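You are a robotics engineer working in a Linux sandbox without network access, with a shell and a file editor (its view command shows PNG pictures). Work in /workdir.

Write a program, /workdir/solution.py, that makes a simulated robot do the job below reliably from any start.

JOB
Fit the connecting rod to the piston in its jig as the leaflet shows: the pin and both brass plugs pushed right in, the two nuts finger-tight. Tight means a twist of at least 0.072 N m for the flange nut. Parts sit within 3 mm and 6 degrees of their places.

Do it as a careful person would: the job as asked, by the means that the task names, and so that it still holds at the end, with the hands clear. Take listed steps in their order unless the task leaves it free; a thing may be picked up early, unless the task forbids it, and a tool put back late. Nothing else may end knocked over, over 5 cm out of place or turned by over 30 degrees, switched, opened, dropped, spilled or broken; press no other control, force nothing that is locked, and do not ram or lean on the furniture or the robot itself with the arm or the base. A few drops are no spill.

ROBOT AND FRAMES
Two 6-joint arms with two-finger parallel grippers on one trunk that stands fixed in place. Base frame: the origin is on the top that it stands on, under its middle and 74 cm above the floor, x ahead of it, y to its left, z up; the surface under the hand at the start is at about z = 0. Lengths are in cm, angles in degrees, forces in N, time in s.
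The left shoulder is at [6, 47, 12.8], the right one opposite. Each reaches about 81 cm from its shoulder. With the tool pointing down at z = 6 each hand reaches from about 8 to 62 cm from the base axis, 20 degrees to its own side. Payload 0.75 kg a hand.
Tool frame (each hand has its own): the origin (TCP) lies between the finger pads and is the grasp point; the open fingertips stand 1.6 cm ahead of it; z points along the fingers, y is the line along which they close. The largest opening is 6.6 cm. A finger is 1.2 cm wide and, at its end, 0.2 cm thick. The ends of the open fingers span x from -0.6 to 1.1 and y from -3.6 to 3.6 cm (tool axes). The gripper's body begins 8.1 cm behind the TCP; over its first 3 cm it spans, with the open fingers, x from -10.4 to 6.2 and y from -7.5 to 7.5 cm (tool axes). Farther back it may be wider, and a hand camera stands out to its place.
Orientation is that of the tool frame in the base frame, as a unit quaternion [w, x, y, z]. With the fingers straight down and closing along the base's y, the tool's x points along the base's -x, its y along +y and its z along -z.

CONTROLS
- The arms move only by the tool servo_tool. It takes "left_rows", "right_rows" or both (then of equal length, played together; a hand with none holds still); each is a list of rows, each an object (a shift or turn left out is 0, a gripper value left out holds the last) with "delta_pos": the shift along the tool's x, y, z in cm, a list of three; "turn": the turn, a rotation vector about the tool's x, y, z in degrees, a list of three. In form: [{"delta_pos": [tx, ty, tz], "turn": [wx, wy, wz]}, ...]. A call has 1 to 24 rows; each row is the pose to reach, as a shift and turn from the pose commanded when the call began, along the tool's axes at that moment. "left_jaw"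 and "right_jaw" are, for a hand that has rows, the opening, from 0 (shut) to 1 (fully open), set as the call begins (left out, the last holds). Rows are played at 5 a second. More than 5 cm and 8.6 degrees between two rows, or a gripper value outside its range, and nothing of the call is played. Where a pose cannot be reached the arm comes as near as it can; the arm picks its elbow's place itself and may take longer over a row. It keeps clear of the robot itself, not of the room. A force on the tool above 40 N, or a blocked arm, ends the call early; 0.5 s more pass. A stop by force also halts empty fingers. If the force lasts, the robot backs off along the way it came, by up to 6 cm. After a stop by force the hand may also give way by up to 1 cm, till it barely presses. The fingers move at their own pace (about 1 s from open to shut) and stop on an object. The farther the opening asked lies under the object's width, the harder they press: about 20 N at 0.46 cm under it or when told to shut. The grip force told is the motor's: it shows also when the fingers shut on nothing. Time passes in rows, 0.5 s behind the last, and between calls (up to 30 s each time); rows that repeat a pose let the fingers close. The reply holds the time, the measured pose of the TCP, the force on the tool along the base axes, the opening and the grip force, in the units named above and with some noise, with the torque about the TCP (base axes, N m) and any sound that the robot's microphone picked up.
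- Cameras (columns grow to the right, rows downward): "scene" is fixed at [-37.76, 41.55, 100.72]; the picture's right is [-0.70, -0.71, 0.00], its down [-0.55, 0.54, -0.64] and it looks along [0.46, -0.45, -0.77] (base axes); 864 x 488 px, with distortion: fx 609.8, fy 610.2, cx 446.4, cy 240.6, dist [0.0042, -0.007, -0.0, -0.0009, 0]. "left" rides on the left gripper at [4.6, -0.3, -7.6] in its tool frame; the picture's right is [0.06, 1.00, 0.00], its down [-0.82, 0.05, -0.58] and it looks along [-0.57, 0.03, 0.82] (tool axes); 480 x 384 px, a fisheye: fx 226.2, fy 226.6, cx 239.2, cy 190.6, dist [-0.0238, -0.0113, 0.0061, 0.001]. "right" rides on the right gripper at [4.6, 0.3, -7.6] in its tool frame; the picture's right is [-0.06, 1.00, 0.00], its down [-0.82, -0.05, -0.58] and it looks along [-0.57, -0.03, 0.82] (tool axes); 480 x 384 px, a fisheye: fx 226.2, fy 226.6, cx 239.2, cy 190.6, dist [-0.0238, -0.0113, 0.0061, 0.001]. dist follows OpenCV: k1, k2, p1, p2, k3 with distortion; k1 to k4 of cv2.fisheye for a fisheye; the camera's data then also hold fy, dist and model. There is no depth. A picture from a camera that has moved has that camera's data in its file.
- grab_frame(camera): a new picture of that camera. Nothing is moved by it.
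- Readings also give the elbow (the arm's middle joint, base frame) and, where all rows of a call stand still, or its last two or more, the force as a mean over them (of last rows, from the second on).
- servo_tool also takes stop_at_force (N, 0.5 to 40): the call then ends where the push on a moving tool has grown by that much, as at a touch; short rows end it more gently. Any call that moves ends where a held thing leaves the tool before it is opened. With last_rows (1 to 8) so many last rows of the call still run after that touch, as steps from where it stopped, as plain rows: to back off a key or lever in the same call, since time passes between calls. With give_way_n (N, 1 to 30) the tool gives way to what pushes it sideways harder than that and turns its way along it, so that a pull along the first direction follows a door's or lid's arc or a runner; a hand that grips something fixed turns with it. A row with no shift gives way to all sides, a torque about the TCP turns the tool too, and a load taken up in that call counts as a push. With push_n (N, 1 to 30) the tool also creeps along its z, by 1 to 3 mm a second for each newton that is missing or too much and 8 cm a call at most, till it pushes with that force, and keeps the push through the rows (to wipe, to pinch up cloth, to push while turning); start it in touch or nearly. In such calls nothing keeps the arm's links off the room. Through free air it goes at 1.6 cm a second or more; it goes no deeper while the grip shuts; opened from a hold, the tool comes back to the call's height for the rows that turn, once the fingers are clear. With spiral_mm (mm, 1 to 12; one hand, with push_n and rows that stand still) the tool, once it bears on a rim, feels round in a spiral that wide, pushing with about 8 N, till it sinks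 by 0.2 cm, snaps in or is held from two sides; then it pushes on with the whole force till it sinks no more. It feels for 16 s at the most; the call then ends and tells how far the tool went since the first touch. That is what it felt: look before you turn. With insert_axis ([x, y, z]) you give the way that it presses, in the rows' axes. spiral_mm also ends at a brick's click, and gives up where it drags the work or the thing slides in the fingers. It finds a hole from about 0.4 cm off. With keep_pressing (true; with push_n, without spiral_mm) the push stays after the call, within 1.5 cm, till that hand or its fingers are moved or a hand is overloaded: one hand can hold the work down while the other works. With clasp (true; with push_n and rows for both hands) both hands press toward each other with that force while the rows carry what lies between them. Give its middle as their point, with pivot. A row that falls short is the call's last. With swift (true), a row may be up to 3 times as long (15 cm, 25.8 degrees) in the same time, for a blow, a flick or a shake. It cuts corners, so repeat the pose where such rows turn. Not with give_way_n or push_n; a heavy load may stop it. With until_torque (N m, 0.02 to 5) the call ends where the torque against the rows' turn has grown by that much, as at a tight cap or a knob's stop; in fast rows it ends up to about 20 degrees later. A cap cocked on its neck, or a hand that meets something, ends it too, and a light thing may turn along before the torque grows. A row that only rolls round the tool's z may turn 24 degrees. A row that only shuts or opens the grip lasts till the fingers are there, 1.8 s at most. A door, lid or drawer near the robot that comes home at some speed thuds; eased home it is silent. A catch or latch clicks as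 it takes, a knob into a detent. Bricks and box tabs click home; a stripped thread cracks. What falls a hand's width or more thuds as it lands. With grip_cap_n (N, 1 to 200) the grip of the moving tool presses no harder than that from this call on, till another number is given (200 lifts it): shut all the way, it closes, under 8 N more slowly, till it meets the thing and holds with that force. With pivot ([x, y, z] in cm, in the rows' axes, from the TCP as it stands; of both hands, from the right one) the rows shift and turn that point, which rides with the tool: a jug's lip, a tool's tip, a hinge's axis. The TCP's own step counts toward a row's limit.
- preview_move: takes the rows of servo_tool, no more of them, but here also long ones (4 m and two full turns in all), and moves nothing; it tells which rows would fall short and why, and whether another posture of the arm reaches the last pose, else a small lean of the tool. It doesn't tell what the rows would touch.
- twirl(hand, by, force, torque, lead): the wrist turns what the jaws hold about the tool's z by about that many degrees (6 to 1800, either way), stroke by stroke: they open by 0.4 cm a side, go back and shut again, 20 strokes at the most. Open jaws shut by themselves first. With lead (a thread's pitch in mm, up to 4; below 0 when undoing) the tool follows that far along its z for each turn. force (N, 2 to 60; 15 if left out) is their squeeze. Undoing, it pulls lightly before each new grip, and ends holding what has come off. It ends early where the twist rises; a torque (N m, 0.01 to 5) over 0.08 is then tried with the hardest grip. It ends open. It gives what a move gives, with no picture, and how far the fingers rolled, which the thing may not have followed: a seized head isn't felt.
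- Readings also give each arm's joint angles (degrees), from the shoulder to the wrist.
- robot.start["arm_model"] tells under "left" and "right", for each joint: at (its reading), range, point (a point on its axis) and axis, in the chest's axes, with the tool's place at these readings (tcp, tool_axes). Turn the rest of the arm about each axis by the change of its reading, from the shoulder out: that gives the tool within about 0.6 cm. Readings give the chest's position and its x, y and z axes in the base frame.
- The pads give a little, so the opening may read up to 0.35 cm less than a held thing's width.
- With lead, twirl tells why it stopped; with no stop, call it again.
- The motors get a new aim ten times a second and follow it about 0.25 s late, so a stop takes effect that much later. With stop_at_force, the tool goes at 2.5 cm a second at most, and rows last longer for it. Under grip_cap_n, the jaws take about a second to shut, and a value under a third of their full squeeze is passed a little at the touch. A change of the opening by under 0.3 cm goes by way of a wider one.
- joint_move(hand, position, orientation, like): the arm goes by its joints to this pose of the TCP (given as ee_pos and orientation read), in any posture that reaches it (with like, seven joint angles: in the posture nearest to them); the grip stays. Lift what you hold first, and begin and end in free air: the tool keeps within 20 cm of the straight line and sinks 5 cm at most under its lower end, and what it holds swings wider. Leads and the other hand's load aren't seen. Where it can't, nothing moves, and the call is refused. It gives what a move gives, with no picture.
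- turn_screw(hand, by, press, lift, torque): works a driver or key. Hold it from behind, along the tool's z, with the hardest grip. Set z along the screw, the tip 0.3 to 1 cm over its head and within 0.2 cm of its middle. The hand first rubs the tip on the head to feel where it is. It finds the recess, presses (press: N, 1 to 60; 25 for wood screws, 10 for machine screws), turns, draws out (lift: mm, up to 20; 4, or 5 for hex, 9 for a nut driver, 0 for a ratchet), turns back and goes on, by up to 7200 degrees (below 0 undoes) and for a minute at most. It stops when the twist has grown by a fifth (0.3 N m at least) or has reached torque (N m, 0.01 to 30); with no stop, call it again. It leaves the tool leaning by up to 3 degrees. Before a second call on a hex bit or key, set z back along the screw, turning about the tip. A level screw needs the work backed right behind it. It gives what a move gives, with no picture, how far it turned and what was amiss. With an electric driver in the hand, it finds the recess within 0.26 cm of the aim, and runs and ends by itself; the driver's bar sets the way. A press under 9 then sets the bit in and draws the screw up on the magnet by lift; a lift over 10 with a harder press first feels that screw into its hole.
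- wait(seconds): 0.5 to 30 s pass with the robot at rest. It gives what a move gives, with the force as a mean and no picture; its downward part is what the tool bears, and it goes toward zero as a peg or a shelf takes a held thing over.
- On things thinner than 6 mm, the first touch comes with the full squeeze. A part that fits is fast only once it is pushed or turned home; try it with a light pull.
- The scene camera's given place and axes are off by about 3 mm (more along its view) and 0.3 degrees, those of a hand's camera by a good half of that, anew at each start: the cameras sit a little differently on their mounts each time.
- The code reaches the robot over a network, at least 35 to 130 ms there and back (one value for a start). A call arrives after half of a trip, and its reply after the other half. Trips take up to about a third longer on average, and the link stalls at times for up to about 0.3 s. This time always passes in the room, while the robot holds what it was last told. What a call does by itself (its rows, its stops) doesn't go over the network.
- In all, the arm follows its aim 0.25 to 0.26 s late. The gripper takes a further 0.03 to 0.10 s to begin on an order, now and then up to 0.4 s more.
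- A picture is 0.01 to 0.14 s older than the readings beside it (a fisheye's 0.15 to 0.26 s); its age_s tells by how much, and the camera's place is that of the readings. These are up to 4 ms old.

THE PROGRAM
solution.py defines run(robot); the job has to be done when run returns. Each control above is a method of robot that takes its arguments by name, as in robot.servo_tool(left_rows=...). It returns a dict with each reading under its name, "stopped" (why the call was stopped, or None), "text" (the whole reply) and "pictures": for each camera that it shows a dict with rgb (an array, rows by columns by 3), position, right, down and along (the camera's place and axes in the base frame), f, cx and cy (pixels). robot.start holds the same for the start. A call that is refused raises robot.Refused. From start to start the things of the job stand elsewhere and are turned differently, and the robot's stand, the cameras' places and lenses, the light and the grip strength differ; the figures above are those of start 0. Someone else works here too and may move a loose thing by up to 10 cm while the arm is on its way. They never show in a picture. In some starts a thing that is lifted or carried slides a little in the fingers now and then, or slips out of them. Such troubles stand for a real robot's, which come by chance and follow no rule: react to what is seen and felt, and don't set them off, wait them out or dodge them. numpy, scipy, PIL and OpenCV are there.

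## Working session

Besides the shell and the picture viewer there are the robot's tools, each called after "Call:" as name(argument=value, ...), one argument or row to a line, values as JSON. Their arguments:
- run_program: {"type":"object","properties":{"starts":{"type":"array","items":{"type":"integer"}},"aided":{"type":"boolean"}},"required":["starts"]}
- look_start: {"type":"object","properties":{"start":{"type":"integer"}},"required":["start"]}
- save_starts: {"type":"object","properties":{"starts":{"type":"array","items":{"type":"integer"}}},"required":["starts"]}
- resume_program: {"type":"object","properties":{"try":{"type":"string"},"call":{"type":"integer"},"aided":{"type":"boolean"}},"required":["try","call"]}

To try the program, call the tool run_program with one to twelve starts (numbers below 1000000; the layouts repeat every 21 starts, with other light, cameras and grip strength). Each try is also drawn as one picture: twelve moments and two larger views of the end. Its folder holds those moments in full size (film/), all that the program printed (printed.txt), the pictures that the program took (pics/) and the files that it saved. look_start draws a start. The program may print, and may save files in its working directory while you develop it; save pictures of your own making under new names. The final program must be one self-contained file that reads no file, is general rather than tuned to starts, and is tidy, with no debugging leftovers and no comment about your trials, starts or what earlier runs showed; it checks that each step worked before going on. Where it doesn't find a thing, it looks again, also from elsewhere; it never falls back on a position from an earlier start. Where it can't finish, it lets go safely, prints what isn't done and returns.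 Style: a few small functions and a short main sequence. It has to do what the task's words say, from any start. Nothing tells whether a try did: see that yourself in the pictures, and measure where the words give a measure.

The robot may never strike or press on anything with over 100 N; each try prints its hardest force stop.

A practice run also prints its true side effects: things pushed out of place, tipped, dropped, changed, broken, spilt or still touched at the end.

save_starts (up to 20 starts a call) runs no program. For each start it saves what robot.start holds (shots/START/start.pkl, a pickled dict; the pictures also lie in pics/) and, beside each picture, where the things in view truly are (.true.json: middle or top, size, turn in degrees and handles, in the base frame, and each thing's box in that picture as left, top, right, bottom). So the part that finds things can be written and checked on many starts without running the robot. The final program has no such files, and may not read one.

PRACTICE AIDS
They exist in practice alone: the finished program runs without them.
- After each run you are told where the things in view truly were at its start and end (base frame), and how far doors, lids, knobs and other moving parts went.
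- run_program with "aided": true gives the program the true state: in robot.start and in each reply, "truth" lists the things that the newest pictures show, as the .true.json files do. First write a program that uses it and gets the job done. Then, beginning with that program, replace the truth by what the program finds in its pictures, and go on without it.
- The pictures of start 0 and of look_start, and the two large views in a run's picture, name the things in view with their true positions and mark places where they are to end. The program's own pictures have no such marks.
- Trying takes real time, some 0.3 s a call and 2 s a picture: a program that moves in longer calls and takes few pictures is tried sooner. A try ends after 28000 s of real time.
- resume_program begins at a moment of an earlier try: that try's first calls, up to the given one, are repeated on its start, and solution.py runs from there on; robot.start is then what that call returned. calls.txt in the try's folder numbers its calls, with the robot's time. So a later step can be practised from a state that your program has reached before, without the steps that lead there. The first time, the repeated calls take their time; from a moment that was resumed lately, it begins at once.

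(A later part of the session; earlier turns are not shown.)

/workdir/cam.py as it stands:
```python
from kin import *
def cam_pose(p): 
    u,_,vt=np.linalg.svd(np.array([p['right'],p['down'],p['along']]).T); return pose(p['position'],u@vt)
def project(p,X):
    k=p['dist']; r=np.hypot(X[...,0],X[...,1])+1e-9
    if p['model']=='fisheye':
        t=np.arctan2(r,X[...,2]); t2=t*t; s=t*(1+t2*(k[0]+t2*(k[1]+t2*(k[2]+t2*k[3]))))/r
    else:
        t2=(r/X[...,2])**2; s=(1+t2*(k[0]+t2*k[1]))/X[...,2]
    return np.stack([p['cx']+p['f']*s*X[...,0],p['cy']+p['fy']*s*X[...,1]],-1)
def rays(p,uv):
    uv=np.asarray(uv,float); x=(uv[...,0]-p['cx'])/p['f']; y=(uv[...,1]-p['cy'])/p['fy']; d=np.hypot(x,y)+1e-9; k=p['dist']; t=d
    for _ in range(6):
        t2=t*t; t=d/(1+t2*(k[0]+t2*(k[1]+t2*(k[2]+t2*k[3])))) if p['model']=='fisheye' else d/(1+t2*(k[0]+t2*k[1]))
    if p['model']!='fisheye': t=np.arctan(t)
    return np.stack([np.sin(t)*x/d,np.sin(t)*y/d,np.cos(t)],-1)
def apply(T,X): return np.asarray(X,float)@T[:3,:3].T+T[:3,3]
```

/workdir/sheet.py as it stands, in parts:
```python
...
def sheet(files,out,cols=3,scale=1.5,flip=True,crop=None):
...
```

```bash
cd /workdir && cat geo.py && cat shapefit.py && cat sheet.py
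```

```text
from cam import *
from scipy.optimize import least_squares
from scipy.ndimage import map_coordinates
def loft(loops,ends=True):
    """Solid through closed loops of equal length (counter-clockwise about the way they advance)."""
    L=np.asarray(loops,float); k,m,_=L.shape; V=np.vstack([L.reshape(-1,3),L[0].mean(0),L[-1].mean(0)])
    F=[]
    for j in range(m):
        J=(j+1)%m
        for i in range(k-1): F+=[(i*m+j,i*m+J,i*m+m+J),(i*m+j,i*m+m+J,i*m+m+j)]
        if ends: F+=[(k*m,J,j),(k*m+1,k*m-m+j,k*m-m+J)]
    return V[np.array(F)]
def lathe(profile,n=24,at=(0,0),ends=True,phase=0):
    a=np.radians(np.arange(n)*360/n+phase)
    return loft([np.c_[at[0]+r*np.cos(a),at[1]+r*np.sin(a),np.full(n,z)] for r,z in profile],ends)
def prism(xy,z0,z1): return loft([np.c_[xy,np.full(len(xy),z)] for z in (z0,z1)])
def box(x0,x1,y0,y1,z0,z1): return prism([(x0,y0),(x1,y0),(x1,y1),(x0,y1)],z0,z1)
def slab(hx,hy,r,z0,z1):
    a=np.radians([q*90+k*22.5 for q in range(4) for k in range(5)]); s=np.repeat([(1,1),(-1,1),(-1,-1),(1,-1)],5,0)
    return prism(s*[hx-r,hy-r]+r*np.c_[np.cos(a),np.sin(a)],z0,z1)
def arc(r0,r1,z0,z1,a0,a1,n=10):
    return loft([[(r*np.cos(a),r*np.sin(a),z) for r,z in((r0,z0),(r0,z1),(r1,z1),(r1,z0))] for a in np.radians(np.linspace(a0,a1,n+1))])
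def turned(tris,R,p=(0,0,0)): return tris@R.T+p
def pair(tris): return np.vstack([tris,turned(tris,Rz(180))])
class Shape:
    def __init__(s,solids,curves=(),step=.25,like=None):
        s.tris=np.vstack(solids); s.curves=[np.asarray(c,float) for c in curves]
        n=np.cross(s.tris[:,1]-s.tris[:,0],s.tris[:,2]-s.tris[:,0]); s.normal=n/(np.linalg.norm(n,axis=1,keepdims=True)+1e-12)
        if like is None:
            S=[]; base=0
            for part in solids:
                seen={}
                for f,t in enumerate(part.round(5),base):
                    for i in range(3):
                        a,b=tuple(t[i]),tuple(t[(i+1)%3]); g=seen.pop((b,a),None)
                        if g is None: seen[a,b]=f
                        elif s.normal[f]@s.normal[g]<.9995:
                            L=np.linalg.norm(t[i]-t[(i+1)%3]); m=int(L/step)+1
                            S+=[(f,i,g,(k+.5)/m,L/m) for k in range(m)]
                base+=len(part)
            s.S=np.array(S)
        else: s.S=like.S
        f,i,g=s.S[:,:3].astype(int).T; a=s.tris[f,i]; d=s.tris[f,(i+1)%3]-a
        s.P=a+d*s.S[:,3:4]; s.D=d/np.linalg.norm(d,axis=1,keepdims=True)*s.S[:,4:5]; s.n1=s.normal[f]; s.n2=s.normal[g]
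        s.sharp=(s.n1*s.n2).sum(1)<.75
        for c in s.curves:   # rows: point, outward normal
            s.P=np.vstack([s.P,(c[1:,:3]+c[:-1,:3])/2]); s.D=np.vstack([s.D,np.diff(c[:,:3],axis=0)])
            s.n1=np.vstack([s.n1,c[1:,3:]]); s.n2=np.vstack([s.n2,c[1:,3:]]); s.sharp=np.r_[s.sharp,np.ones(len(c)-1,bool)]
def hidden(X,tris,margin=.06):
    """Which camera-frame points lie behind a triangle."""
    a,b,c=tris[:,0],tris[:,1],tris[:,2]; n=np.cross(b-a,c-a); d=(n*a).sum(1); k=d<-1e-9
    a,b,c,n,d=a[k],b[k],c[k],n[k],d[k]
    Y=X*(1-margin/np.linalg.norm(X,axis=1,keepdims=True))
    return ((Y@np.cross(a,b).T<=0)&(Y@np.cross(b,c).T<=0)&(Y@np.cross(c,a).T<=0)&(Y@n.T<d)).any(1)
def visible(p,sh,T,occ=()):
    X=apply(T,sh.P); eye=inv(T)[:3,3]-sh.P; f1=(sh.n1*eye).sum(1)>0; f2=(sh.n2*eye).sum(1)>0
    uv=project(p,X); h,w=p['rgb'].shape[:2]
    k=((f1!=f2)|(f1&sh.sharp))&(uv>4).all(1)&(uv<[w-5,h-5]).all(1)&(X[:,2]>1)
    if p['model']=='fisheye': k&=np.hypot(uv[:,0]-p['cx'],uv[:,1]-p['cy'])<235
    i=np.flatnonzero(k); i=i[~hidden(X[i],np.vstack([apply(T,sh.tris),*occ]))]
    t=project(p,X[i]+sh.D[i]@T[:3,:3].T*.01)-uv[i]; L=np.linalg.norm(t,axis=1)+1e-9
    return i,uv[i],np.c_[-t[:,1],t[:,0]]/L[:,None],np.minimum(L*100,4),(f1!=f2)[i]
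def gradients(p):
    if 'gx' not in p:
        im=cv2.GaussianBlur(p['rgb'].astype(np.float32),(0,0),.6)
        p['gx']=cv2.Sobel(im,-1,1,0,scale=1/8); p['gy']=cv2.Sobel(im,-1,0,1,scale=1/8)
    return p['gx'],p['gy']
def across(p,uv,n,offs):
    """Edge strength across the normal n at uv+offs*n."""
    gx,gy=gradients(p); m=(uv[:,None]+offs[None,:,None]*n[:,None]).astype(np.float32)
    a=cv2.remap(gx,m,None,cv2.INTER_CUBIC); b=cv2.remap(gy,m,None,cv2.INTER_CUBIC)
    nx,ny=n[:,0,None,None],n[:,1,None,None]
    return np.maximum(np.linalg.norm(a*nx+b*ny,axis=2)-.7*np.linalg.norm(b*nx-a*ny,axis=2),0)
def match(p,uv,n,reach):
    offs=np.arange(-reach-.5,reach+.6,.5); g=across(p,uv,n,offs)
    c=g[:,1:-1]; peak=(c>g[:,:-2])&(c>=g[:,2:])&(c>1.5)
    sc=peak*np.sqrt(c)*np.exp(-(offs[1:-1]/reach)**2); j=sc.argmax(1); r=np.arange(len(j))
    a,b,c=g[r,j],g[r,j+1],g[r,j+2]
    d=offs[j+1]+.25*(a-c)/np.minimum(a-2*b+c,-1e-6)*peak[r,j]
    return uv+d[:,None]*n,peak[r,j]*b/(b+5)
def best_shift(p,uv,n,w,reach):
    gx,gy=gradients(p); s=np.arange(-reach,reach+1); H,W=gx.shape[:2]
    if 'field' not in p:
        F=[]
        for a in np.arange(8)*np.pi/8:
            g=np.maximum(np.linalg.norm(gx*np.cos(a)+gy*np.sin(a),axis=2)-np.linalg.norm(gy*np.cos(a)-gx*np.sin(a),axis=2),0)
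            F.append(cv2.copyMakeBorder(cv2.GaussianBlur(g/(g+5),(0,0),1),60,60,60,60,0))
        p['field']=F
    k=np.round(np.arctan2(n[:,1],n[:,0])*8/np.pi).astype(int)%8; S=0
    for (u,v),ki,wi in zip(np.round(uv).astype(int)+60,k,w): S=S+wi*p['field'][ki][v-reach:v+reach+1,u-reach:u+reach+1]
    j=np.unravel_index(S.argmax(),S.shape); return np.array([s[j[1]],s[j[0]]]),S.max()/w.sum()
def delta(x): return pose(x[:3],spin(x[3:6]))
def draw(p,uvs,scale=3,box=None,flip=True):
    im=cv2.resize(p['rgb'][:,:,::-1],None,fx=scale,fy=scale,interpolation=cv2.INTER_CUBIC)
    for uv,col in zip(uvs,[(0,0,255),(255,255,0),(0,255,255),(255,0,255)]*5):
        for u,v in uv: cv2.circle(im,(int(((u+.5)*scale-.5)*8),int(((v+.5)*scale-.5)*8)),6,col,-1,cv2.LINE_AA,3)
    if box is not None: b=np.maximum((np.array(box)*scale).astype(int),0); im=im[b[1]:b[3],b[0]:b[2]]
    return np.ascontiguousarray(im[::-1,::-1]) if flip else im
def finger(gap):
    f=loft([[(x0,y0,z),(x1,y0,z),(x1,y1,z),(x0,y1,z)] for z,x0,x1,y0,y1 in[(-8,-3.4,3.4,-.3,3.5),(1.8,-.8,.8,-.1,.4)]])
    return pair(f+[0,gap/2,0])
from geo import *
from sheet import sheet
import pickle
np.set_printoptions(precision=2,suppress=True,linewidth=170)
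def aim(p,sh,T,occ,reach=30):
    for it in range(2):
        i,uv,n,w,_=visible(p,sh,T,occ); d,s=best_shift(p,uv,n,w,reach if it==0 else 6); c=uv.mean(0); a,b=rays(p,[c,c+d])
        T=pose(R=spin(np.degrees(np.cross(a,b))))@T
    return T
def fit_pose(p,sh,T,occ,reaches=(6,4,3,2,2)):
    for reach in reaches:
        i,uv,n,w,_=visible(p,sh,T,occ); m,c=match(p,uv,n,reach); W=np.sqrt(w*c/2)
        f=lambda x:np.r_[W*((project(p,apply(T@delta(x),sh.P[i]))-m)*n).sum(1),x[:3]*1,x[3:]*.3]
        T=T@delta(least_squares(f,np.zeros(6),loss='cauchy',f_scale=reach/5,max_nfev=10).x)
    return T
def fit_shape(make,par,free,views,reaches=(4,3,2,2,1.5),sig=.3):
    """views: [p,T,occ]; alternate poses and dims jointly"""
    p0=dict(par)
    for reach in reaches:
        sh=make(par,None); M=[]
        for p,T,occ in views:
            i,uv,n,w,_=visible(p,sh,T,occ); m,c=match(p,uv,n,reach); M.append((i,n,m,np.sqrt(w*c/2)))
        def res(P,k,T): 
            i,n,m,W=M[k]; return W*((project(views[k][0],apply(T,P[i]))-m)*n).sum(1)
        dP=[make({**par,f:par[f]+1e-3},sh).P for f in free]; N=len(free)+6*len(views)
        Js=[];rs=[]
        for k,(p,T,occ) in enumerate(views):
            r=res(sh.P,k,T); J=np.zeros((len(r),N))
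            for j,P in enumerate(dP): J[:,j]=(res(P,k,T)-r)/1e-3
            for j in range(6): J[:,len(free)+6*k+j]=(res(sh.P,k,T@delta(np.eye(6)[j]*1e-3))-r)/1e-3
            Js.append(J); rs.append(r)
        J=np.vstack(Js); r=np.concatenate(rs); x=np.zeros(N); pr=np.r_[np.full(len(free),1/sig**2),np.tile([1,1,1,.1,.1,.1],len(views))]
        for _ in range(10):
            w=1/(1+((r+J@x)/(reach/4))**2); x=-np.linalg.solve(J.T@(J*w[:,None])+np.diag(pr),J.T@(w*r))
        for j,f in enumerate(free): par[f]+=x[j]
        for k,v in enumerate(views): v[1]=v[1]@delta(x[len(free)+6*k:][:6])
    print('med res',np.median(abs((r+J@x)[r!=0])),{f:round(float(par[f]),2) for f in free})
def show(sh,views,out,cols=4,size=450,pad=8):
    ims=[]
    for p,T,occ in views:
        uv=visible(p,sh,T,occ)[1]; c=(uv.max(0)+uv.min(0))/2; h=(uv.max(0)-uv.min(0)).max()/2+pad; wd=max((uv.max(0)-uv.min(0))[0]/2+pad,h*.7)
        ims.append(draw(p,[uv],size/2/h,[c[0]-wd,c[1]-h,c[0]+wd,c[1]+h]))
    sheet(ims,out,cols,1,False)
def occ_of(n,r,p): return [apply(inv(cam_pose(p))@reading(r,n),finger(r[n+'_gripper_width']))]
import cv2,glob,numpy as np,sys
def sheet(files,out,cols=3,scale=1.5,flip=True,crop=None):
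    ims=[]
    for x in files:
        im=cv2.imread(x) if isinstance(x,str) else x
        if crop: im=im[crop[1]:crop[3],crop[0]:crop[2]]
        if flip: im=im[::-1,::-1]
        im=cv2.resize(np.ascontiguousarray(im),None,fx=scale,fy=scale,interpolation=cv2.INTER_CUBIC)
        if isinstance(x,str): cv2.putText(im,x.split('/')[-1][:-4],(5,18),0,0.6,(0,255,255),1)
        ims.append(im)
    h=max(i.shape[0] for i in ims); w=max(i.shape[1] for i in ims)
    ims=[cv2.copyMakeBorder(i,0,h-i.shape[0],0,w-i.shape[1],0) for i in ims]
    while len(ims)%cols: ims.append(np.zeros_like(ims[0]))
    cv2.imwrite(out,np.vstack([np.hstack(ims[i:i+cols]) for i in range(0,len(ims),cols)]))
```

```bash
cd /workdir && cat fit_jig.py && cat fit_parts.py && cat fit_finger.py && cat an1.py && cat an2.py && cat solution.py
```

```text
from shapefit import *
def jig(d,like):
    class D: pass
    q=D(); q.__dict__=d
    a=np.radians(np.arange(25)*15); y=q.br*np.cos(a); x=np.sqrt(2.9**2-y*y)+.01
    bore=np.c_[x,y,q.bz+q.br*np.sin(a),x/2.9,y/2.9,0*a]
    an=np.degrees(np.arcsin(q.bw/2.9)); b=np.radians(np.linspace(-an,an,5))
    half=[lathe([(q.boltr,q.ph),(q.boltr,q.bolth)],12,(q.bx,s*q.by)) for s in(1,-1)]+[
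      box(-q.px,q.px,q.py0,q.py1,q.ph,q.hz0), box(-q.hx,q.hx,q.hy0,q.hy1,q.hz0,q.hz1), box(-q.hx,q.hx,q.wy,q.hy1,q.hz1,q.hz2),
      box(q.wx,q.hx,q.hy0,q.wy,q.hz1,q.hz2),box(-q.hx,-q.wx,q.hy0,q.wy,q.hz1,q.hz2),
      arc(q.ri,2.9,q.cupz,9.4,an,180-an), prism([*zip(2.9*np.cos(b),2.9*np.sin(b)),(q.bi,q.bw),(q.bi,-q.bw)],q.cupz,q.nz)]
    return Shape([slab(q.hw,q.hl,q.cr,0,q.ph),lathe([(q.cupr,q.ph),(q.cupr,q.cupz)],32)]+half+[turned(h,Rz(180)) for h in half],[bore,bore*[-1,-1,1,-1,-1,1]],.3,like)
par=dict(br=.85,bz=7.1,bw=1.25,boltr=.55,ph=1.,bolth=1.4,bx=5.4,by=5.4,px=.8,py0=3.2,py1=4.2,hz0=14.3,hx=1.5,hy0=3.1,hy1=4.3,hz1=15,wy=3.7,hz2=16.2,wx=1.05,ri=2.55,nz=8.7,bi=1.05,hw=6.5,hl=6.5,cr=.8,cupr=3.15,cupz=5.6)
if __name__=='__main__':
    o=pickle.load(open('runs/006_start0/out.pkl','rb')); views=[]; sh=jig(par,None); print(len(sh.P),len(sh.tris))
    for k in [0,1,2,3,4,6,14,15,16,17,18]:
        n,r,g=o[k]; p=g['pictures'][n]; T=inv(cam_pose(p))@pose([16,-5,0],Rz(-90)); occ=occ_of(n,r,p)
        T=fit_pose(p,sh,aim(p,sh,T,occ),occ); views.append([p,T,occ])
    for _ in range(2): fit_shape(jig,par,[k for k in par if k!='ph'],views,(6,4,3,2,2))
    for p,T,occ in views:
        D=inv(cam_pose(p))@pose([16,-5,0],Rz(-90))@inv(T); C=pose([16,-5,0],Rz(-90))@inv(T)
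        print(C[:3,3]-p['position'],rotvec(C[:3,:3]@cam_pose(p)[:3,:3].T))
    show(jig(par,None),[views[i] for i in (0,2,5,6,8,9)],'tmp/a.png',3,600)
from shapefit import *
from types import SimpleNamespace as NS
import sys
Z2X=Ry(90)
def saddle(hx,ys,lo,hi): return loft([[(-hx,y,a),(-hx,y,b),(hx,y,b),(hx,y,a)] for y,a,b in zip(ys,lo,hi)])
def rod(d,like):
    q=NS(**d); a=np.radians(np.linspace(180,0,13)); ys=q.R*np.cos(a); zs=-q.R*np.sin(a)
    big=saddle(q.t,[-q.w,*ys,q.w],np.full(15,-q.e),[0,*zs,0])
    shank=loft([[(x,y,z),(-x,y,z),(-x,-y,z),(x,-y,z)] for x,y,z in[(q.st,q.s0,-q.L+1.),(q.st,q.s1,-q.zs),(q.st,q.s2,-q.e)]])
    eye=turned(lathe([(q.bi,-q.et),(q.er,-q.et),(q.er,q.et),(q.bi,q.et),(q.bi,-q.et)],24,ends=False),Z2X,(0,0,-q.L))
    studs=[lathe([(q.sr,0),(q.sr,q.sh)],16,(0,s*q.sy)) for s in(1,-1)]
    z=-q.L-3
    half=[box(-q.px,q.px,q.py0,q.py1,z+q.ph,z+10.1),box(-1.5,1.5,3.07,4.3,z+10.1,z+12.1)]
    return Shape([big,shank,eye,*studs,slab(4.5,4.8,q.cr,z,z+q.ph),*half,*[turned(h,Rz(180)) for h in half]],(),.25,like)
def cap(d,like):
    q=NS(**d); a=np.radians(np.linspace(180,0,13)); ys=q.R*np.cos(a); zs=q.R*np.sin(a)
    ys=np.r_[-q.e0,ys,q.e0]; arch=saddle(q.t,ys,np.r_[0,zs,0],q.top-q.k*ys**2)
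    ear=box(-q.te,q.te,q.e0,q.w,0,q.h); a=np.radians(np.arange(17)*22.5)
    holes=[np.c_[q.hr*np.cos(a),s*q.sy+q.hr*np.sin(a),0*a+q.h+.01,0*a,0*a,0*a+1] for s in(1,-1)]
    return Shape([arch,ear,turned(ear,Rz(180))],holes,.2,like)
def mandrel(d,like):
    q=NS(**d); return Shape([turned(lathe([(q.R,-q.l),(q.R,-q.i),(q.r,-q.i),(q.r,q.i),(q.R,q.i),(q.R,q.l)],32),Z2X)],(),.2,like)
def nut(d,like):
    q=NS(**d); a=np.radians(np.arange(17)*22.5)
    return Shape([lathe([(q.R,0),(q.R,q.f)],24),lathe([(q.r,q.f),(q.r,q.h)],6,phase=q.ph*50)],[np.c_[q.hr*np.cos(a),q.hr*np.sin(a),0*a+q.h+.01,0*a,0*a,0*a+1]],.15,like)
def plug(d,like):
    q=NS(**d); return Shape([turned(lathe([(q.R-q.c,-1),(q.R,-1+q.c),(q.R,q.h),(q.r,q.h),(q.r,q.l)],24),Z2X)],(),.15,like)
def shell(d,like):
    q=NS(**d); return Shape([turned(arc(q.r,q.R,-q.t,q.t,-q.a*90,q.a*90,14),Z2X)],(),.15,like)
o=pickle.load(open('runs/008_start0/out.pkl','rb'))
def go(make,par,fixed,ks,W,reach=25,err=None):
    views=[]; sh=make(par,None)
    for k in ks:
        n,r,g,_=o[k]; p=g['pictures'][n]; T=inv(cam_pose(p))@W; occ=occ_of(n,r,p)
        T=fit_pose(p,sh,aim(p,sh,T,occ,reach),occ); views.append([p,T,occ])
    for _ in range(2): fit_shape(make,par,[k for k in par if k not in fixed],views,(4,3,2,2),.15)
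    return make(par,None),views
if __name__=='__main__':
    sh,v=go(rod,dict(R=1.55,t=.95,w=3.5,e=2.1,st=.45,s0=.55,s1=.8,s2=1.3,zs=3.2,L=10,bi=.82,et=.95,er=1.2,sr=.36,sh=3.3,sy=2.5,px=.7,py0=3.15,py1=4.3,ph=1.,cr=.6),['w'],[16,17,18,19,20,21,22,23,24,25,26],pose([30.3,6.05,13],Rz(-74)))
    show(sh,[v[i] for i in(0,2,3,5,8,10)],'tmp/a.png',6,480)
    out=[]
    for a in [(cap,dict(R=1.42,e0=1.75,t=.9,te=.95,top=2.2,k=.17,w=3.5,h=2.,hr=.43,sy=2.6),['w'],[1,2,3,4,5,6],pose([14.6,-19.7,0],Rz(-18))@pose()),
        (mandrel,dict(R=1.7,l=1.4,i=1.05,r=1.4),['R'],[7,10],pose([17,-35,1.7],Rz(-5))),
        (nut,dict(R=.8,f=.15,r=.72,h=1.05,hr=.4,ph=0.),[],[11,12,13,14,15],pose([2.6,-17.8,0],Rz(155))),
        (plug,dict(R=.8,c=.1,h=-.15,r=.42,l=1.),['R'],[30,31,32],pose([10.3,5.4,.7],Rz(82+180)@Ry(20))),
        (shell,dict(R=1.55,r=1.4,t=.95,a=1.),['R'],[33,34,35],pose([17.4,7.5,1.55],Rz(124)))]:
        if a[0]==cap: a=a[:4]+(pose([13.5,-19.4,0],Rz(-42)),)
        sh,v=go(*a,reach=30); show(sh,v[:3],f'tmp/{a[0].__name__}.png',3,300); out.append(cv2.imread(f'tmp/{a[0].__name__}.png'))
    sheet(out,'tmp/b.png',2,1,False)
from shapefit import *
def mount(n,x=np.zeros(6)):
    M=pose([4.6,.3,-7.6],spin([-26.87,-28.5,90.25])) if n=='right' else pose([4.6,-.3,-7.6],spin([-28.05,-26.51,83.67]))
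    return pose(M[:3,3]+x[:3],spin(x[3:])@M[:3,:3])
def outline(s,gap):
    xa,xb,t,xa2,xb2,yi,yo=s
    c=np.array([[xa2,yi,-4],[xa,0,1.6],[xb,0,1.6],[xb,t,1.6],[xb2,yo,-4]])
    P=[];D=[]
    for (a,b),ts in zip([(0,1),(1,2),(3,4)],[np.linspace(0.02,.95,24),np.linspace(.15,.85,10),np.linspace(.03,.6,16)]):
        P+=[c[a]+(c[b]-c[a])*t for t in ts]; D+=[c[b]-c[a]]*len(ts)
    P=np.array(P)+[0,gap/2,0]; D=np.array(D); return np.vstack([P,P*[1,-1,1]]),np.vstack([D,D*[1,-1,1]])
G=[]
for s in list(range(20))+[21,22,26,35,42,56]:
    d=pickle.load(open(f'shots/{s}/start.pkl','rb'))
    for n in('left','right'): G.append((n,[(d['pictures'][n],d[n+'_gripper_width'])]))
o=pickle.load(open('runs/010_start0/out.pkl','rb'))
for n in('left','right'): G.append((n,[(g['pictures'][n],r[n+'_gripper_width']) for m,r,g,c,tag in o if tag=='own' and m==n]))
for s in(3,5,9):
    o=pickle.load(open(f'runs/009_start{s}/out.pkl','rb')); G.append(('right',[(g['pictures'][m],r[m+'_gripper_width']) for m,r,g,c,tag in [o[0],o[-3],o[-2]]]))
S=np.array([-.55,.6,.2,-2.4,2.4,.4,2.3]); X=np.zeros((len(G),6))
def pts(n,p,gap,S,x):
    P,D=outline(S,gap); T=inv(mount(n,x)); uv=project(p,apply(T,P)); t=project(p,apply(T,P+D*1e-3))-uv; t/=np.linalg.norm(t,axis=1,keepdims=True); return uv,np.c_[-t[:,1],t[:,0]]
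for reach in(12,8,6,4,3,2,2):
    M=[[ (lambda uv,nn:(nn,*match(p,uv,nn,reach)))(*pts(n,p,gap,S,X[k])) for p,gap in L] for k,(n,L) in enumerate(G)]
    def res(k,S,x): n,L=G[k]; return np.concatenate([np.sqrt(c)*((pts(n,p,gap,S,x)[0]-m)*nn).sum(1) for (p,gap),(nn,m,c) in zip(L,M[k])])
    N=7+6*len(G)
    for it in range(3):
        H=np.diag(np.r_[np.full(7,1.),np.tile([1/.15**2]*3+[1/.2**2]*3,len(G))]); g=H@np.r_[np.zeros(7),X.ravel()]; al=[]
        for k in range(len(G)):
            r=res(k,S,X[k]); J=np.array([(res(k,S+e[:7],X[k]+e[7:])-r)/1e-4 for e in np.eye(13)*1e-4]).T; w=1/(1+(r/(reach/4))**2); i=np.r_[0:7,7+6*k:13+6*k]
            H[np.ix_(i,i)]+=J.T@(J*w[:,None]); g[i]+=J.T@(w*r); al.append(r)
        d=-np.linalg.solve(H,g); S+=d[:7]; X+=d[7:].reshape(-1,6)
    print(reach,S,np.median(abs(np.concatenate(al))))
print(X[0:52:2].mean(0),X[0:52:2].std(0),X[1:52:2].mean(0),X[1:52:2].std(0)); print(X[[0,1,52,53,7,54,11,55,19,56]])
ims=[draw(p,[pts(G[k][0],p,gap,S,X[k])[0]],2.2,[90,110,390,330],False) for k in(53,) for p,gap in G[k][1][::2]]
sheet(ims,'tmp/a.png',3,1,False)
from shapefit import *
from fit_jig import jig
par={'br': 0.82, 'bz': 7.2, 'bw': 1.4, 'boltr': 0.69, 'bolth': 1.69, 'bx': 5.5, 'by': 5.5, 'px': 0.7, 'py0': 3.16, 'py1': 4.3, 'hz0': 14.3, 'hx': 1.49, 'hy0': 3.07, 'hy1': 4.31, 'hz1': 15.1, 'wy': 3.55, 'hz2': 16.3, 'wx': 1.25, 'ri': 2.55, 'nz': 8.7, 'bi': 1.04, 'hw': 6.6, 'hl': 6.6, 'cr': 0.6, 'cupr': 3.39, 'cupz': 5.8,'ph':1}
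sh=jig(par,None); J=pose([16,0,0],Rz(-90)); ALL={}
for s in (3,5,9):
    o=pickle.load(open(f'runs/009_start{s}/out.pkl','rb')); D=[]
    for n,r,g,cmd,tag in o:
        if g is None: continue
        p=g['pictures'][n]; T=inv(cam_pose(p))@J; occ=occ_of(n,r,p)
        T=fit_pose(p,sh,aim(p,sh,T,occ),occ,(8,6,4,3,2,2)); C=J@inv(T)
        i,uv,nn,w,_=visible(p,sh,T,occ); m,c=match(p,uv,nn,2)
        D.append((tag,ik(n,reading(r,n)),C,cam_pose(p),reading(r,n),ik(n,cmd)))
        if s!=9: print(s,tag,joints(r,n),C[:3,3]-p['position'],rotvec(C[:3,:3]@cam_pose(p)[:3,:3].T),round((c*w).sum()/w.sum(),2),(inv(reading(r,n))@cam_pose(p))[:3,3])
    ALL[s]=D
pickle.dump(ALL,open('tmp/an1.pkl','wb'))
o=pickle.load(open(f'runs/009_start3/out.pkl','rb'))
for j in range(6):
    L=[(ik(n,cmd),joints(r,n)) for n,r,g,cmd,tag in o if tag==f'step{j}']
    print(j,np.array([c[j]-L[-1][0][j] for c,m in L]),'\n ',np.array([m[j]-L[-1][0][j] for c,m in L]), np.ptp([m for c,m in L],axis=0))
from shapefit import *
A=pickle.load(open('tmp/an1.pkl','rb'))
M0=pose([4.6,.3,-7.6],spin([-26.87,-28.5,90.25]))
def lever(q):
    s=np.sin;c=np.cos;r=np.radians
    up=6*c(r(q[1]))+30*s(r(q[1])); fo=30*c(r(q[1]+q[2]-90))
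    T=fk('right',q); h=Rz(-q[0])@T[:3,2]; 
    Rf=Rz(q[0])@Ry(q[1]+q[2]-90); g=np.cross(T[:3,2],[0,0,-1])
    return np.array([up/30,fo/30,h[0],g@Rf[:,0],g@(Rf@Rx(q[3]))[:,1]])
def model(x,q,kind):
    dq=x[:6].copy()
    if kind>=1:
        l=lever(q); dq[1]+=x[12]*(l[0]*1+l[1]*.6+l[2]*.12); dq[2]+=x[13]*(l[1]+l[2]*.2); dq[3]+=x[14]*l[3]; dq[4]+=x[15]*l[4]
    T=fk('right',q+dq)@M0@delta(x[6:12])
    if kind>=2: T=delta(x[16:22])@T
    return T
for s,D in A.items():
  for kind in (0,1,2):
    def f(x):
        R=[]
        for tag,q,C,Cg,T,cmd in D[:10]:
            E=inv(model(x,q,kind))@C; R+=[*(E[:3,3]/.04),*(rotvec(E[:3,:3])/.1)]
        return np.r_[R,x[:6]/2,x[6:9]/.15,x[9:12]/.3,x[12:16]/1.5,x[16:19]/.3,x[19:22]/.3]
    r=least_squares(f,np.zeros(22)); e=r.fun[:60].reshape(10,6)*[.04,.04,.04,.1,.1,.1]
    print(s,kind,r.x[:[12,16,22][kind]],'rms',np.sqrt((e**2).mean(0)))
import sys; sys.path.insert(0,'/workdir')
from kin import *
import pickle
CAM=np.array([4.6,0,-7.6]); 
def view(T,az,el,dist,off=25):
    R=Rz(az)@Ry(-(90-el)+off)@DOWN; d=Rz(az)@np.array([np.cos(np.radians(el)),0,-np.sin(np.radians(el))])
    return pose(np.array(T)-d*dist-R@CAM,R)
def run(robot):
    out=[]; arms=[Arm(robot,'left'),Arm(robot,'right')]; truth=list(robot.start['truth'])
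    def shot(a,tag):
        g=robot.grab_frame(camera=a.n); truth.extend(g['truth']); out.append((a.n,a.last,g['pictures'][a.n],tag))
    for a,s in zip(arms,(1,-1)):
        a.line(pose([*a.cmd[:2,3],max(a.cmd[2,3],30)],a.cmd[:3,:3]),hold=0)
        a.swing(pose([28,42*s,30],DOWN),hold=0)
    for a,s in zip(arms,(1,-1)):
        for x,y,yaw in [(28,42,0),(33,20,0),(19,16,0),(4,22,0)]:
            a.swing(pose([x,y*s,30],Rz(-yaw*s)@DOWN),hold=1); shot(a,'survey')
        a.swing(pose([22,33*s,30],Rz(-60*s)@DOWN),hold=0)
    out.append(('scene',None,robot.grab_frame(camera='scene')['pictures']['scene'],'scene'))
    J=[t['centre'] for t in truth if t['name']=='piston'][0]
    for a,s in zip(arms,(1,-1)):
        for az,el,dist in [(90,45,34),(125,55,30),(60,60,29),(90,68,27)]:
            for back in range(0,30,2):
                T=view([J[0],J[1],9],-az*s,el-back,dist+back*.3)
                if ok(ik(a.n,T),4): break
            a.swing(T,hold=1); shot(a,'jig'); print(a.n,az,el,back,T[:3,3].round(1))
        a.swing(pose([22,33*s,30],Rz(-60*s)@DOWN),hold=0)
    pickle.dump((out,truth),open('out.pkl','wb'))
```

View /workdir/start0/pics/000_scene.png

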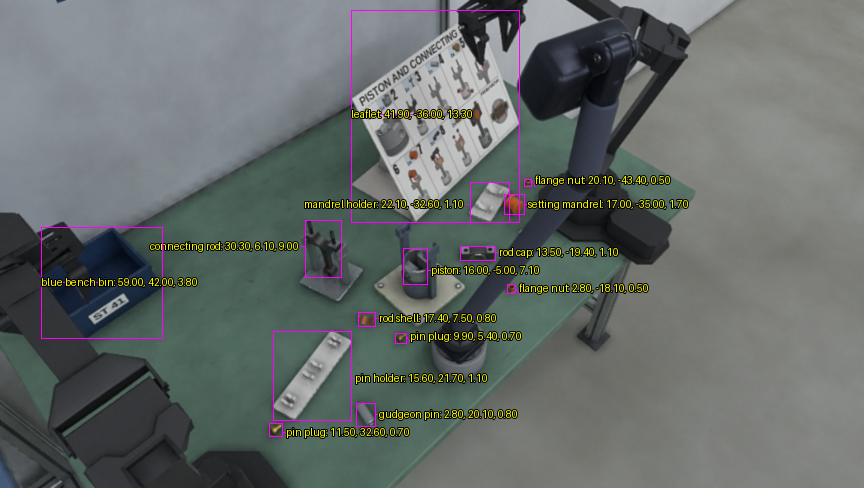

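```bash
cd /workdir && python -c "
import pickle
t=pickle.load(open('truth.pkl','rb'))
for th in t[0]: print(th)
for th in t[3]: print(th)
"; ls runs; ls runs/013_start0; ls runs/013_start0/pics | head -30
```

```text
{'name': 'connecting rod', 'centre': [30.3, 6.0, 9.0], 'size': [1.9, 7.0, 14.5], 'yaw': -74.0, 'tilt': 0, 'foot_top_z': [1.8, 16.3], 'box': [444, 82, 481, 124]}
{'name': 'gudgeon pin', 'centre': [2.8, 20.1, 0.8], 'size': [4.0, 1.6, 1.6], 'yaw': -11.0, 'tilt': 0, 'foot_top_z': [0.0, 1.6]}
{'name': 'pin plug', 'centre': [9.9, 5.4, 0.7], 'size': [2.0, 1.6, 1.6], 'yaw': 93.0, 'tilt': 20, 'foot_top_z': [-0.5, 1.8]}
{'name': 'pin plug', 'centre': [11.6, 32.6, 0.7], 'size': [2.0, 1.6, 1.6], 'yaw': 94.0, 'tilt': 160, 'foot_top_z': [-0.5, 1.8]}
{'name': 'rod shell', 'centre': [17.4, 7.5, 0.8], 'size': [1.9, 3.1, 1.5], 'yaw': 124.0, 'tilt': 0, 'foot_top_z': [0.0, 1.5], 'box': [445, 32, 459, 49]}
{'name': 'setting mandrel', 'centre': [17.0, -35.0, 1.7], 'size': [2.8, 3.4, 3.4], 'yaw': -5.0, 'tilt': 11, 'foot_top_z': [-0.3, 3.7], 'box': [243, -27, 270, -3]}
{'name': 'rod cap', 'centre': [13.5, -19.4, 1.1], 'size': [1.9, 7.0, 2.2], 'yaw': -42.0, 'tilt': 0, 'foot_top_z': [0.0, 2.3], 'box': [322, -45, 379, 4]}
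{'name': 'flange nut', 'centre': [2.8, -18.1, 0.5], 'size': [1.4, 1.7, 1.0], 'yaw': 156.0, 'tilt': 0, 'foot_top_z': [0.0, 1.1]}
{'name': 'flange nut', 'centre': [20.1, -43.5, 0.5], 'size': [1.4, 1.7, 1.0], 'yaw': -81.0, 'tilt': 0, 'foot_top_z': [0.0, 1.1], 'box': [190, 4, 204, 16]}
{'name': 'leaflet', 'centre': [41.9, -36.0, 13.3], 'size': [42.0, 19.3, 26.5], 'yaw': -82.0, 'tilt': 0, 'foot_top_z': [0.0, 26.5], 'box': [111, 68, 427, 318]}
{'name': 'mandrel holder', 'centre': [22.1, -32.6, 1.1], 'size': [11.2, 5.2, 2.2], 'yaw': -72.0, 'tilt': 0, 'foot_top_z': [0.0, 2.2], 'box': [230, -10, 319, 49]}
{'name': 'nut holder', 'centre': [9.0, -34.0, 0.9], 'size': [8.4, 4.4, 1.8], 'yaw': -90.0, 'tilt': 0, 'foot_top_z': [0.0, 1.8], 'box': [226, -58, 291, -37]}
{'name': 'blue bench bin', 'centre': [59.0, 42.0, 3.8], 'size': [20.0, 14.0, 7.5], 'yaw': -87.0, 'tilt': 0, 'foot_top_z': [0.0, 7.5], 'box': [476, 170, 487, 188]}
{'name': 'pin holder', 'centre': [15.6, 21.7, 1.1], 'size': [17.6, 4.8, 2.2], 'yaw': -73.0, 'tilt': 0, 'foot_top_z': [0.0, 2.2]}
{'name': 'piston', 'centre': [16.0, -5.0, 7.1], 'size': [5.8, 5.8, 4.6], 'yaw': -90.0, 'tilt': 0, 'foot_top_z': [4.8, 9.4], 'box': [404, -19, 456, 41]}
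{'name': 'connecting rod', 'centre': [22.9, 19.1, 9.0], 'size': [1.9, 7.0, 14.5], 'yaw': -51.0, 'tilt': 0, 'foot_top_z': [1.8, 16.3], 'box': [393, 7, 474, 94]}
{'name': 'gudgeon pin', 'centre': [5.6, 24.6, 0.8], 'size': [4.0, 1.6, 1.6], 'yaw': -88.0, 'tilt': 23, 'foot_top_z': [-0.2, 1.8]}
{'name': 'pin plug', 'centre': [1.5, 17.6, 0.7], 'size': [2.0, 1.6, 1.6], 'yaw': 107.0, 'tilt': 20, 'foot_top_z': [-0.5, 1.8]}
{'name': 'pin plug', 'centre': [3.5, 34.0, 0.7], 'size': [2.0, 1.6, 1.6], 'yaw': -147.0, 'tilt': 20, 'foot_top_z': [-0.5, 1.8]}
{'name': 'rod shell', 'centre': [21.3, -11.7, 0.8], 'size': [1.9, 3.1, 1.5], 'yaw': 52.0, 'tilt': 0, 'foot_top_z': [0.0, 1.5], 'box': [233, 7, 257, 30]}
{'name': 'setting mandrel', 'centre': [0.6, -18.4, 1.7], 'size': [2.8, 3.4, 3.4], 'yaw': -157.0, 'tilt': 0, 'foot_top_z': [0.0, 3.4]}
{'name': 'rod cap', 'centre': [32.3, -6.1, 1.1], 'size': [1.9, 7.0, 2.2], 'yaw': 177.0, 'tilt': 0, 'foot_top_z': [0.0, 2.3], 'box': [261, 80, 312, 98]}
{'name': 'flange nut', 'centre': [9.9, -19.2, 0.5], 'size': [1.4, 1.7, 1.0], 'yaw': -29.0, 'tilt': 0, 'foot_top_z': [0.0, 1.1], 'box': [179, -44, 195, -32]}
{'name': 'flange nut', 'centre': [1.5, -25.2, 0.5], 'size': [1.4, 1.7, 1.0], 'yaw': 124.0, 'tilt': 0, 'foot_top_z': [0.0, 1.1]}
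{'name': 'rod holder', 'centre': [22.9, 19.1, 6.1], 'size': [9.0, 9.6, 12.1], 'yaw': -51.0, 'tilt': 0, 'foot_top_z': [0.0, 12.1], 'box': [364, -10, 479, 116]}
{'name': 'leaflet', 'centre': [51.2, -21.1, 13.3], 'size': [42.0, 19.3, 26.5], 'yaw': -98.0, 'tilt': 0, 'foot_top_z': [0.0, 26.5], 'box': [57, 144, 354, 341]}
{'name': 'piston', 'centre': [16.0, 0.0, 7.1], 'size': [5.8, 5.8, 4.6], 'yaw': -90.0, 'tilt': 0, 'foot_top_z': [4.8, 9.4], 'box': [299, -50, 386, 20]}
{'name': 'mandrel holder', 'centre': [21.0, -24.0, 1.1], 'size': [11.2, 5.2, 2.2], 'yaw': -90.0, 'tilt': 0, 'foot_top_z': [0.0, 2.2], 'box': [115, 5, 202, 55]}
{'name': 'pin holder', 'centre': [9.6, 24.7, 1.1], 'size': [17.6, 4.8, 2.2], 'yaw': -87.0, 'tilt': 0, 'foot_top_z': [0.0, 2.2], 'box': [382, -29, 449, 27]}
{'name': 'nut holder', 'centre': [9.0, -29.0, 0.9], 'size': [8.4, 4.4, 1.8], 'yaw': -90.0, 'tilt': 0, 'foot_top_z': [0.0, 1.8], 'box': [85, -50, 165, 1]}
002_start1
003_start0
004_start0
005_start3
006_start0
008_start0
009_start3
009_start5
009_start9
010_start0
011_start5
012_start5
013_start0
013_start1
013_start11
013_start12
013_start14
013_start15
013_start16
013_start2
013_start4
013_start5
013_start7
013_start8
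calls.txt
film
film.png
out.pkl
pics
printed.txt
solution.py
000_left.json
000_left.png
000_right.json
000_right.png
000_scene.json
000_scene.png
006_left.json
006_left.png
009_left.json
009_left.png
011_left.json
011_left.png
013_left.json
013_left.png
017_right.json
017_right.png
019_right.json
019_right.png
022_right.json
022_right.png
024_right.json
024_right.png
026_scene.json
026_scene.png
028_left.json
028_left.png
030_left.json
030_left.png
033_left.json
033_left.png
```

```bash
cd /workdir && python -c "
import pickle,cv2
from sheet import sheet
out,truth=pickle.load(open('runs/013_start7/out.pkl','rb'))
ims=[p['rgb'][:,:,::-1] for n,r,p,tag in out if tag=='survey']
sheet(ims,'tmp/a.png',4,1,True)
ims=[p['rgb'][:,:,::-1] for n,r,p,tag in out if tag=='jig']
sheet(ims,'tmp/b.png',4,1,True)
"
```

```text
(no output)
```

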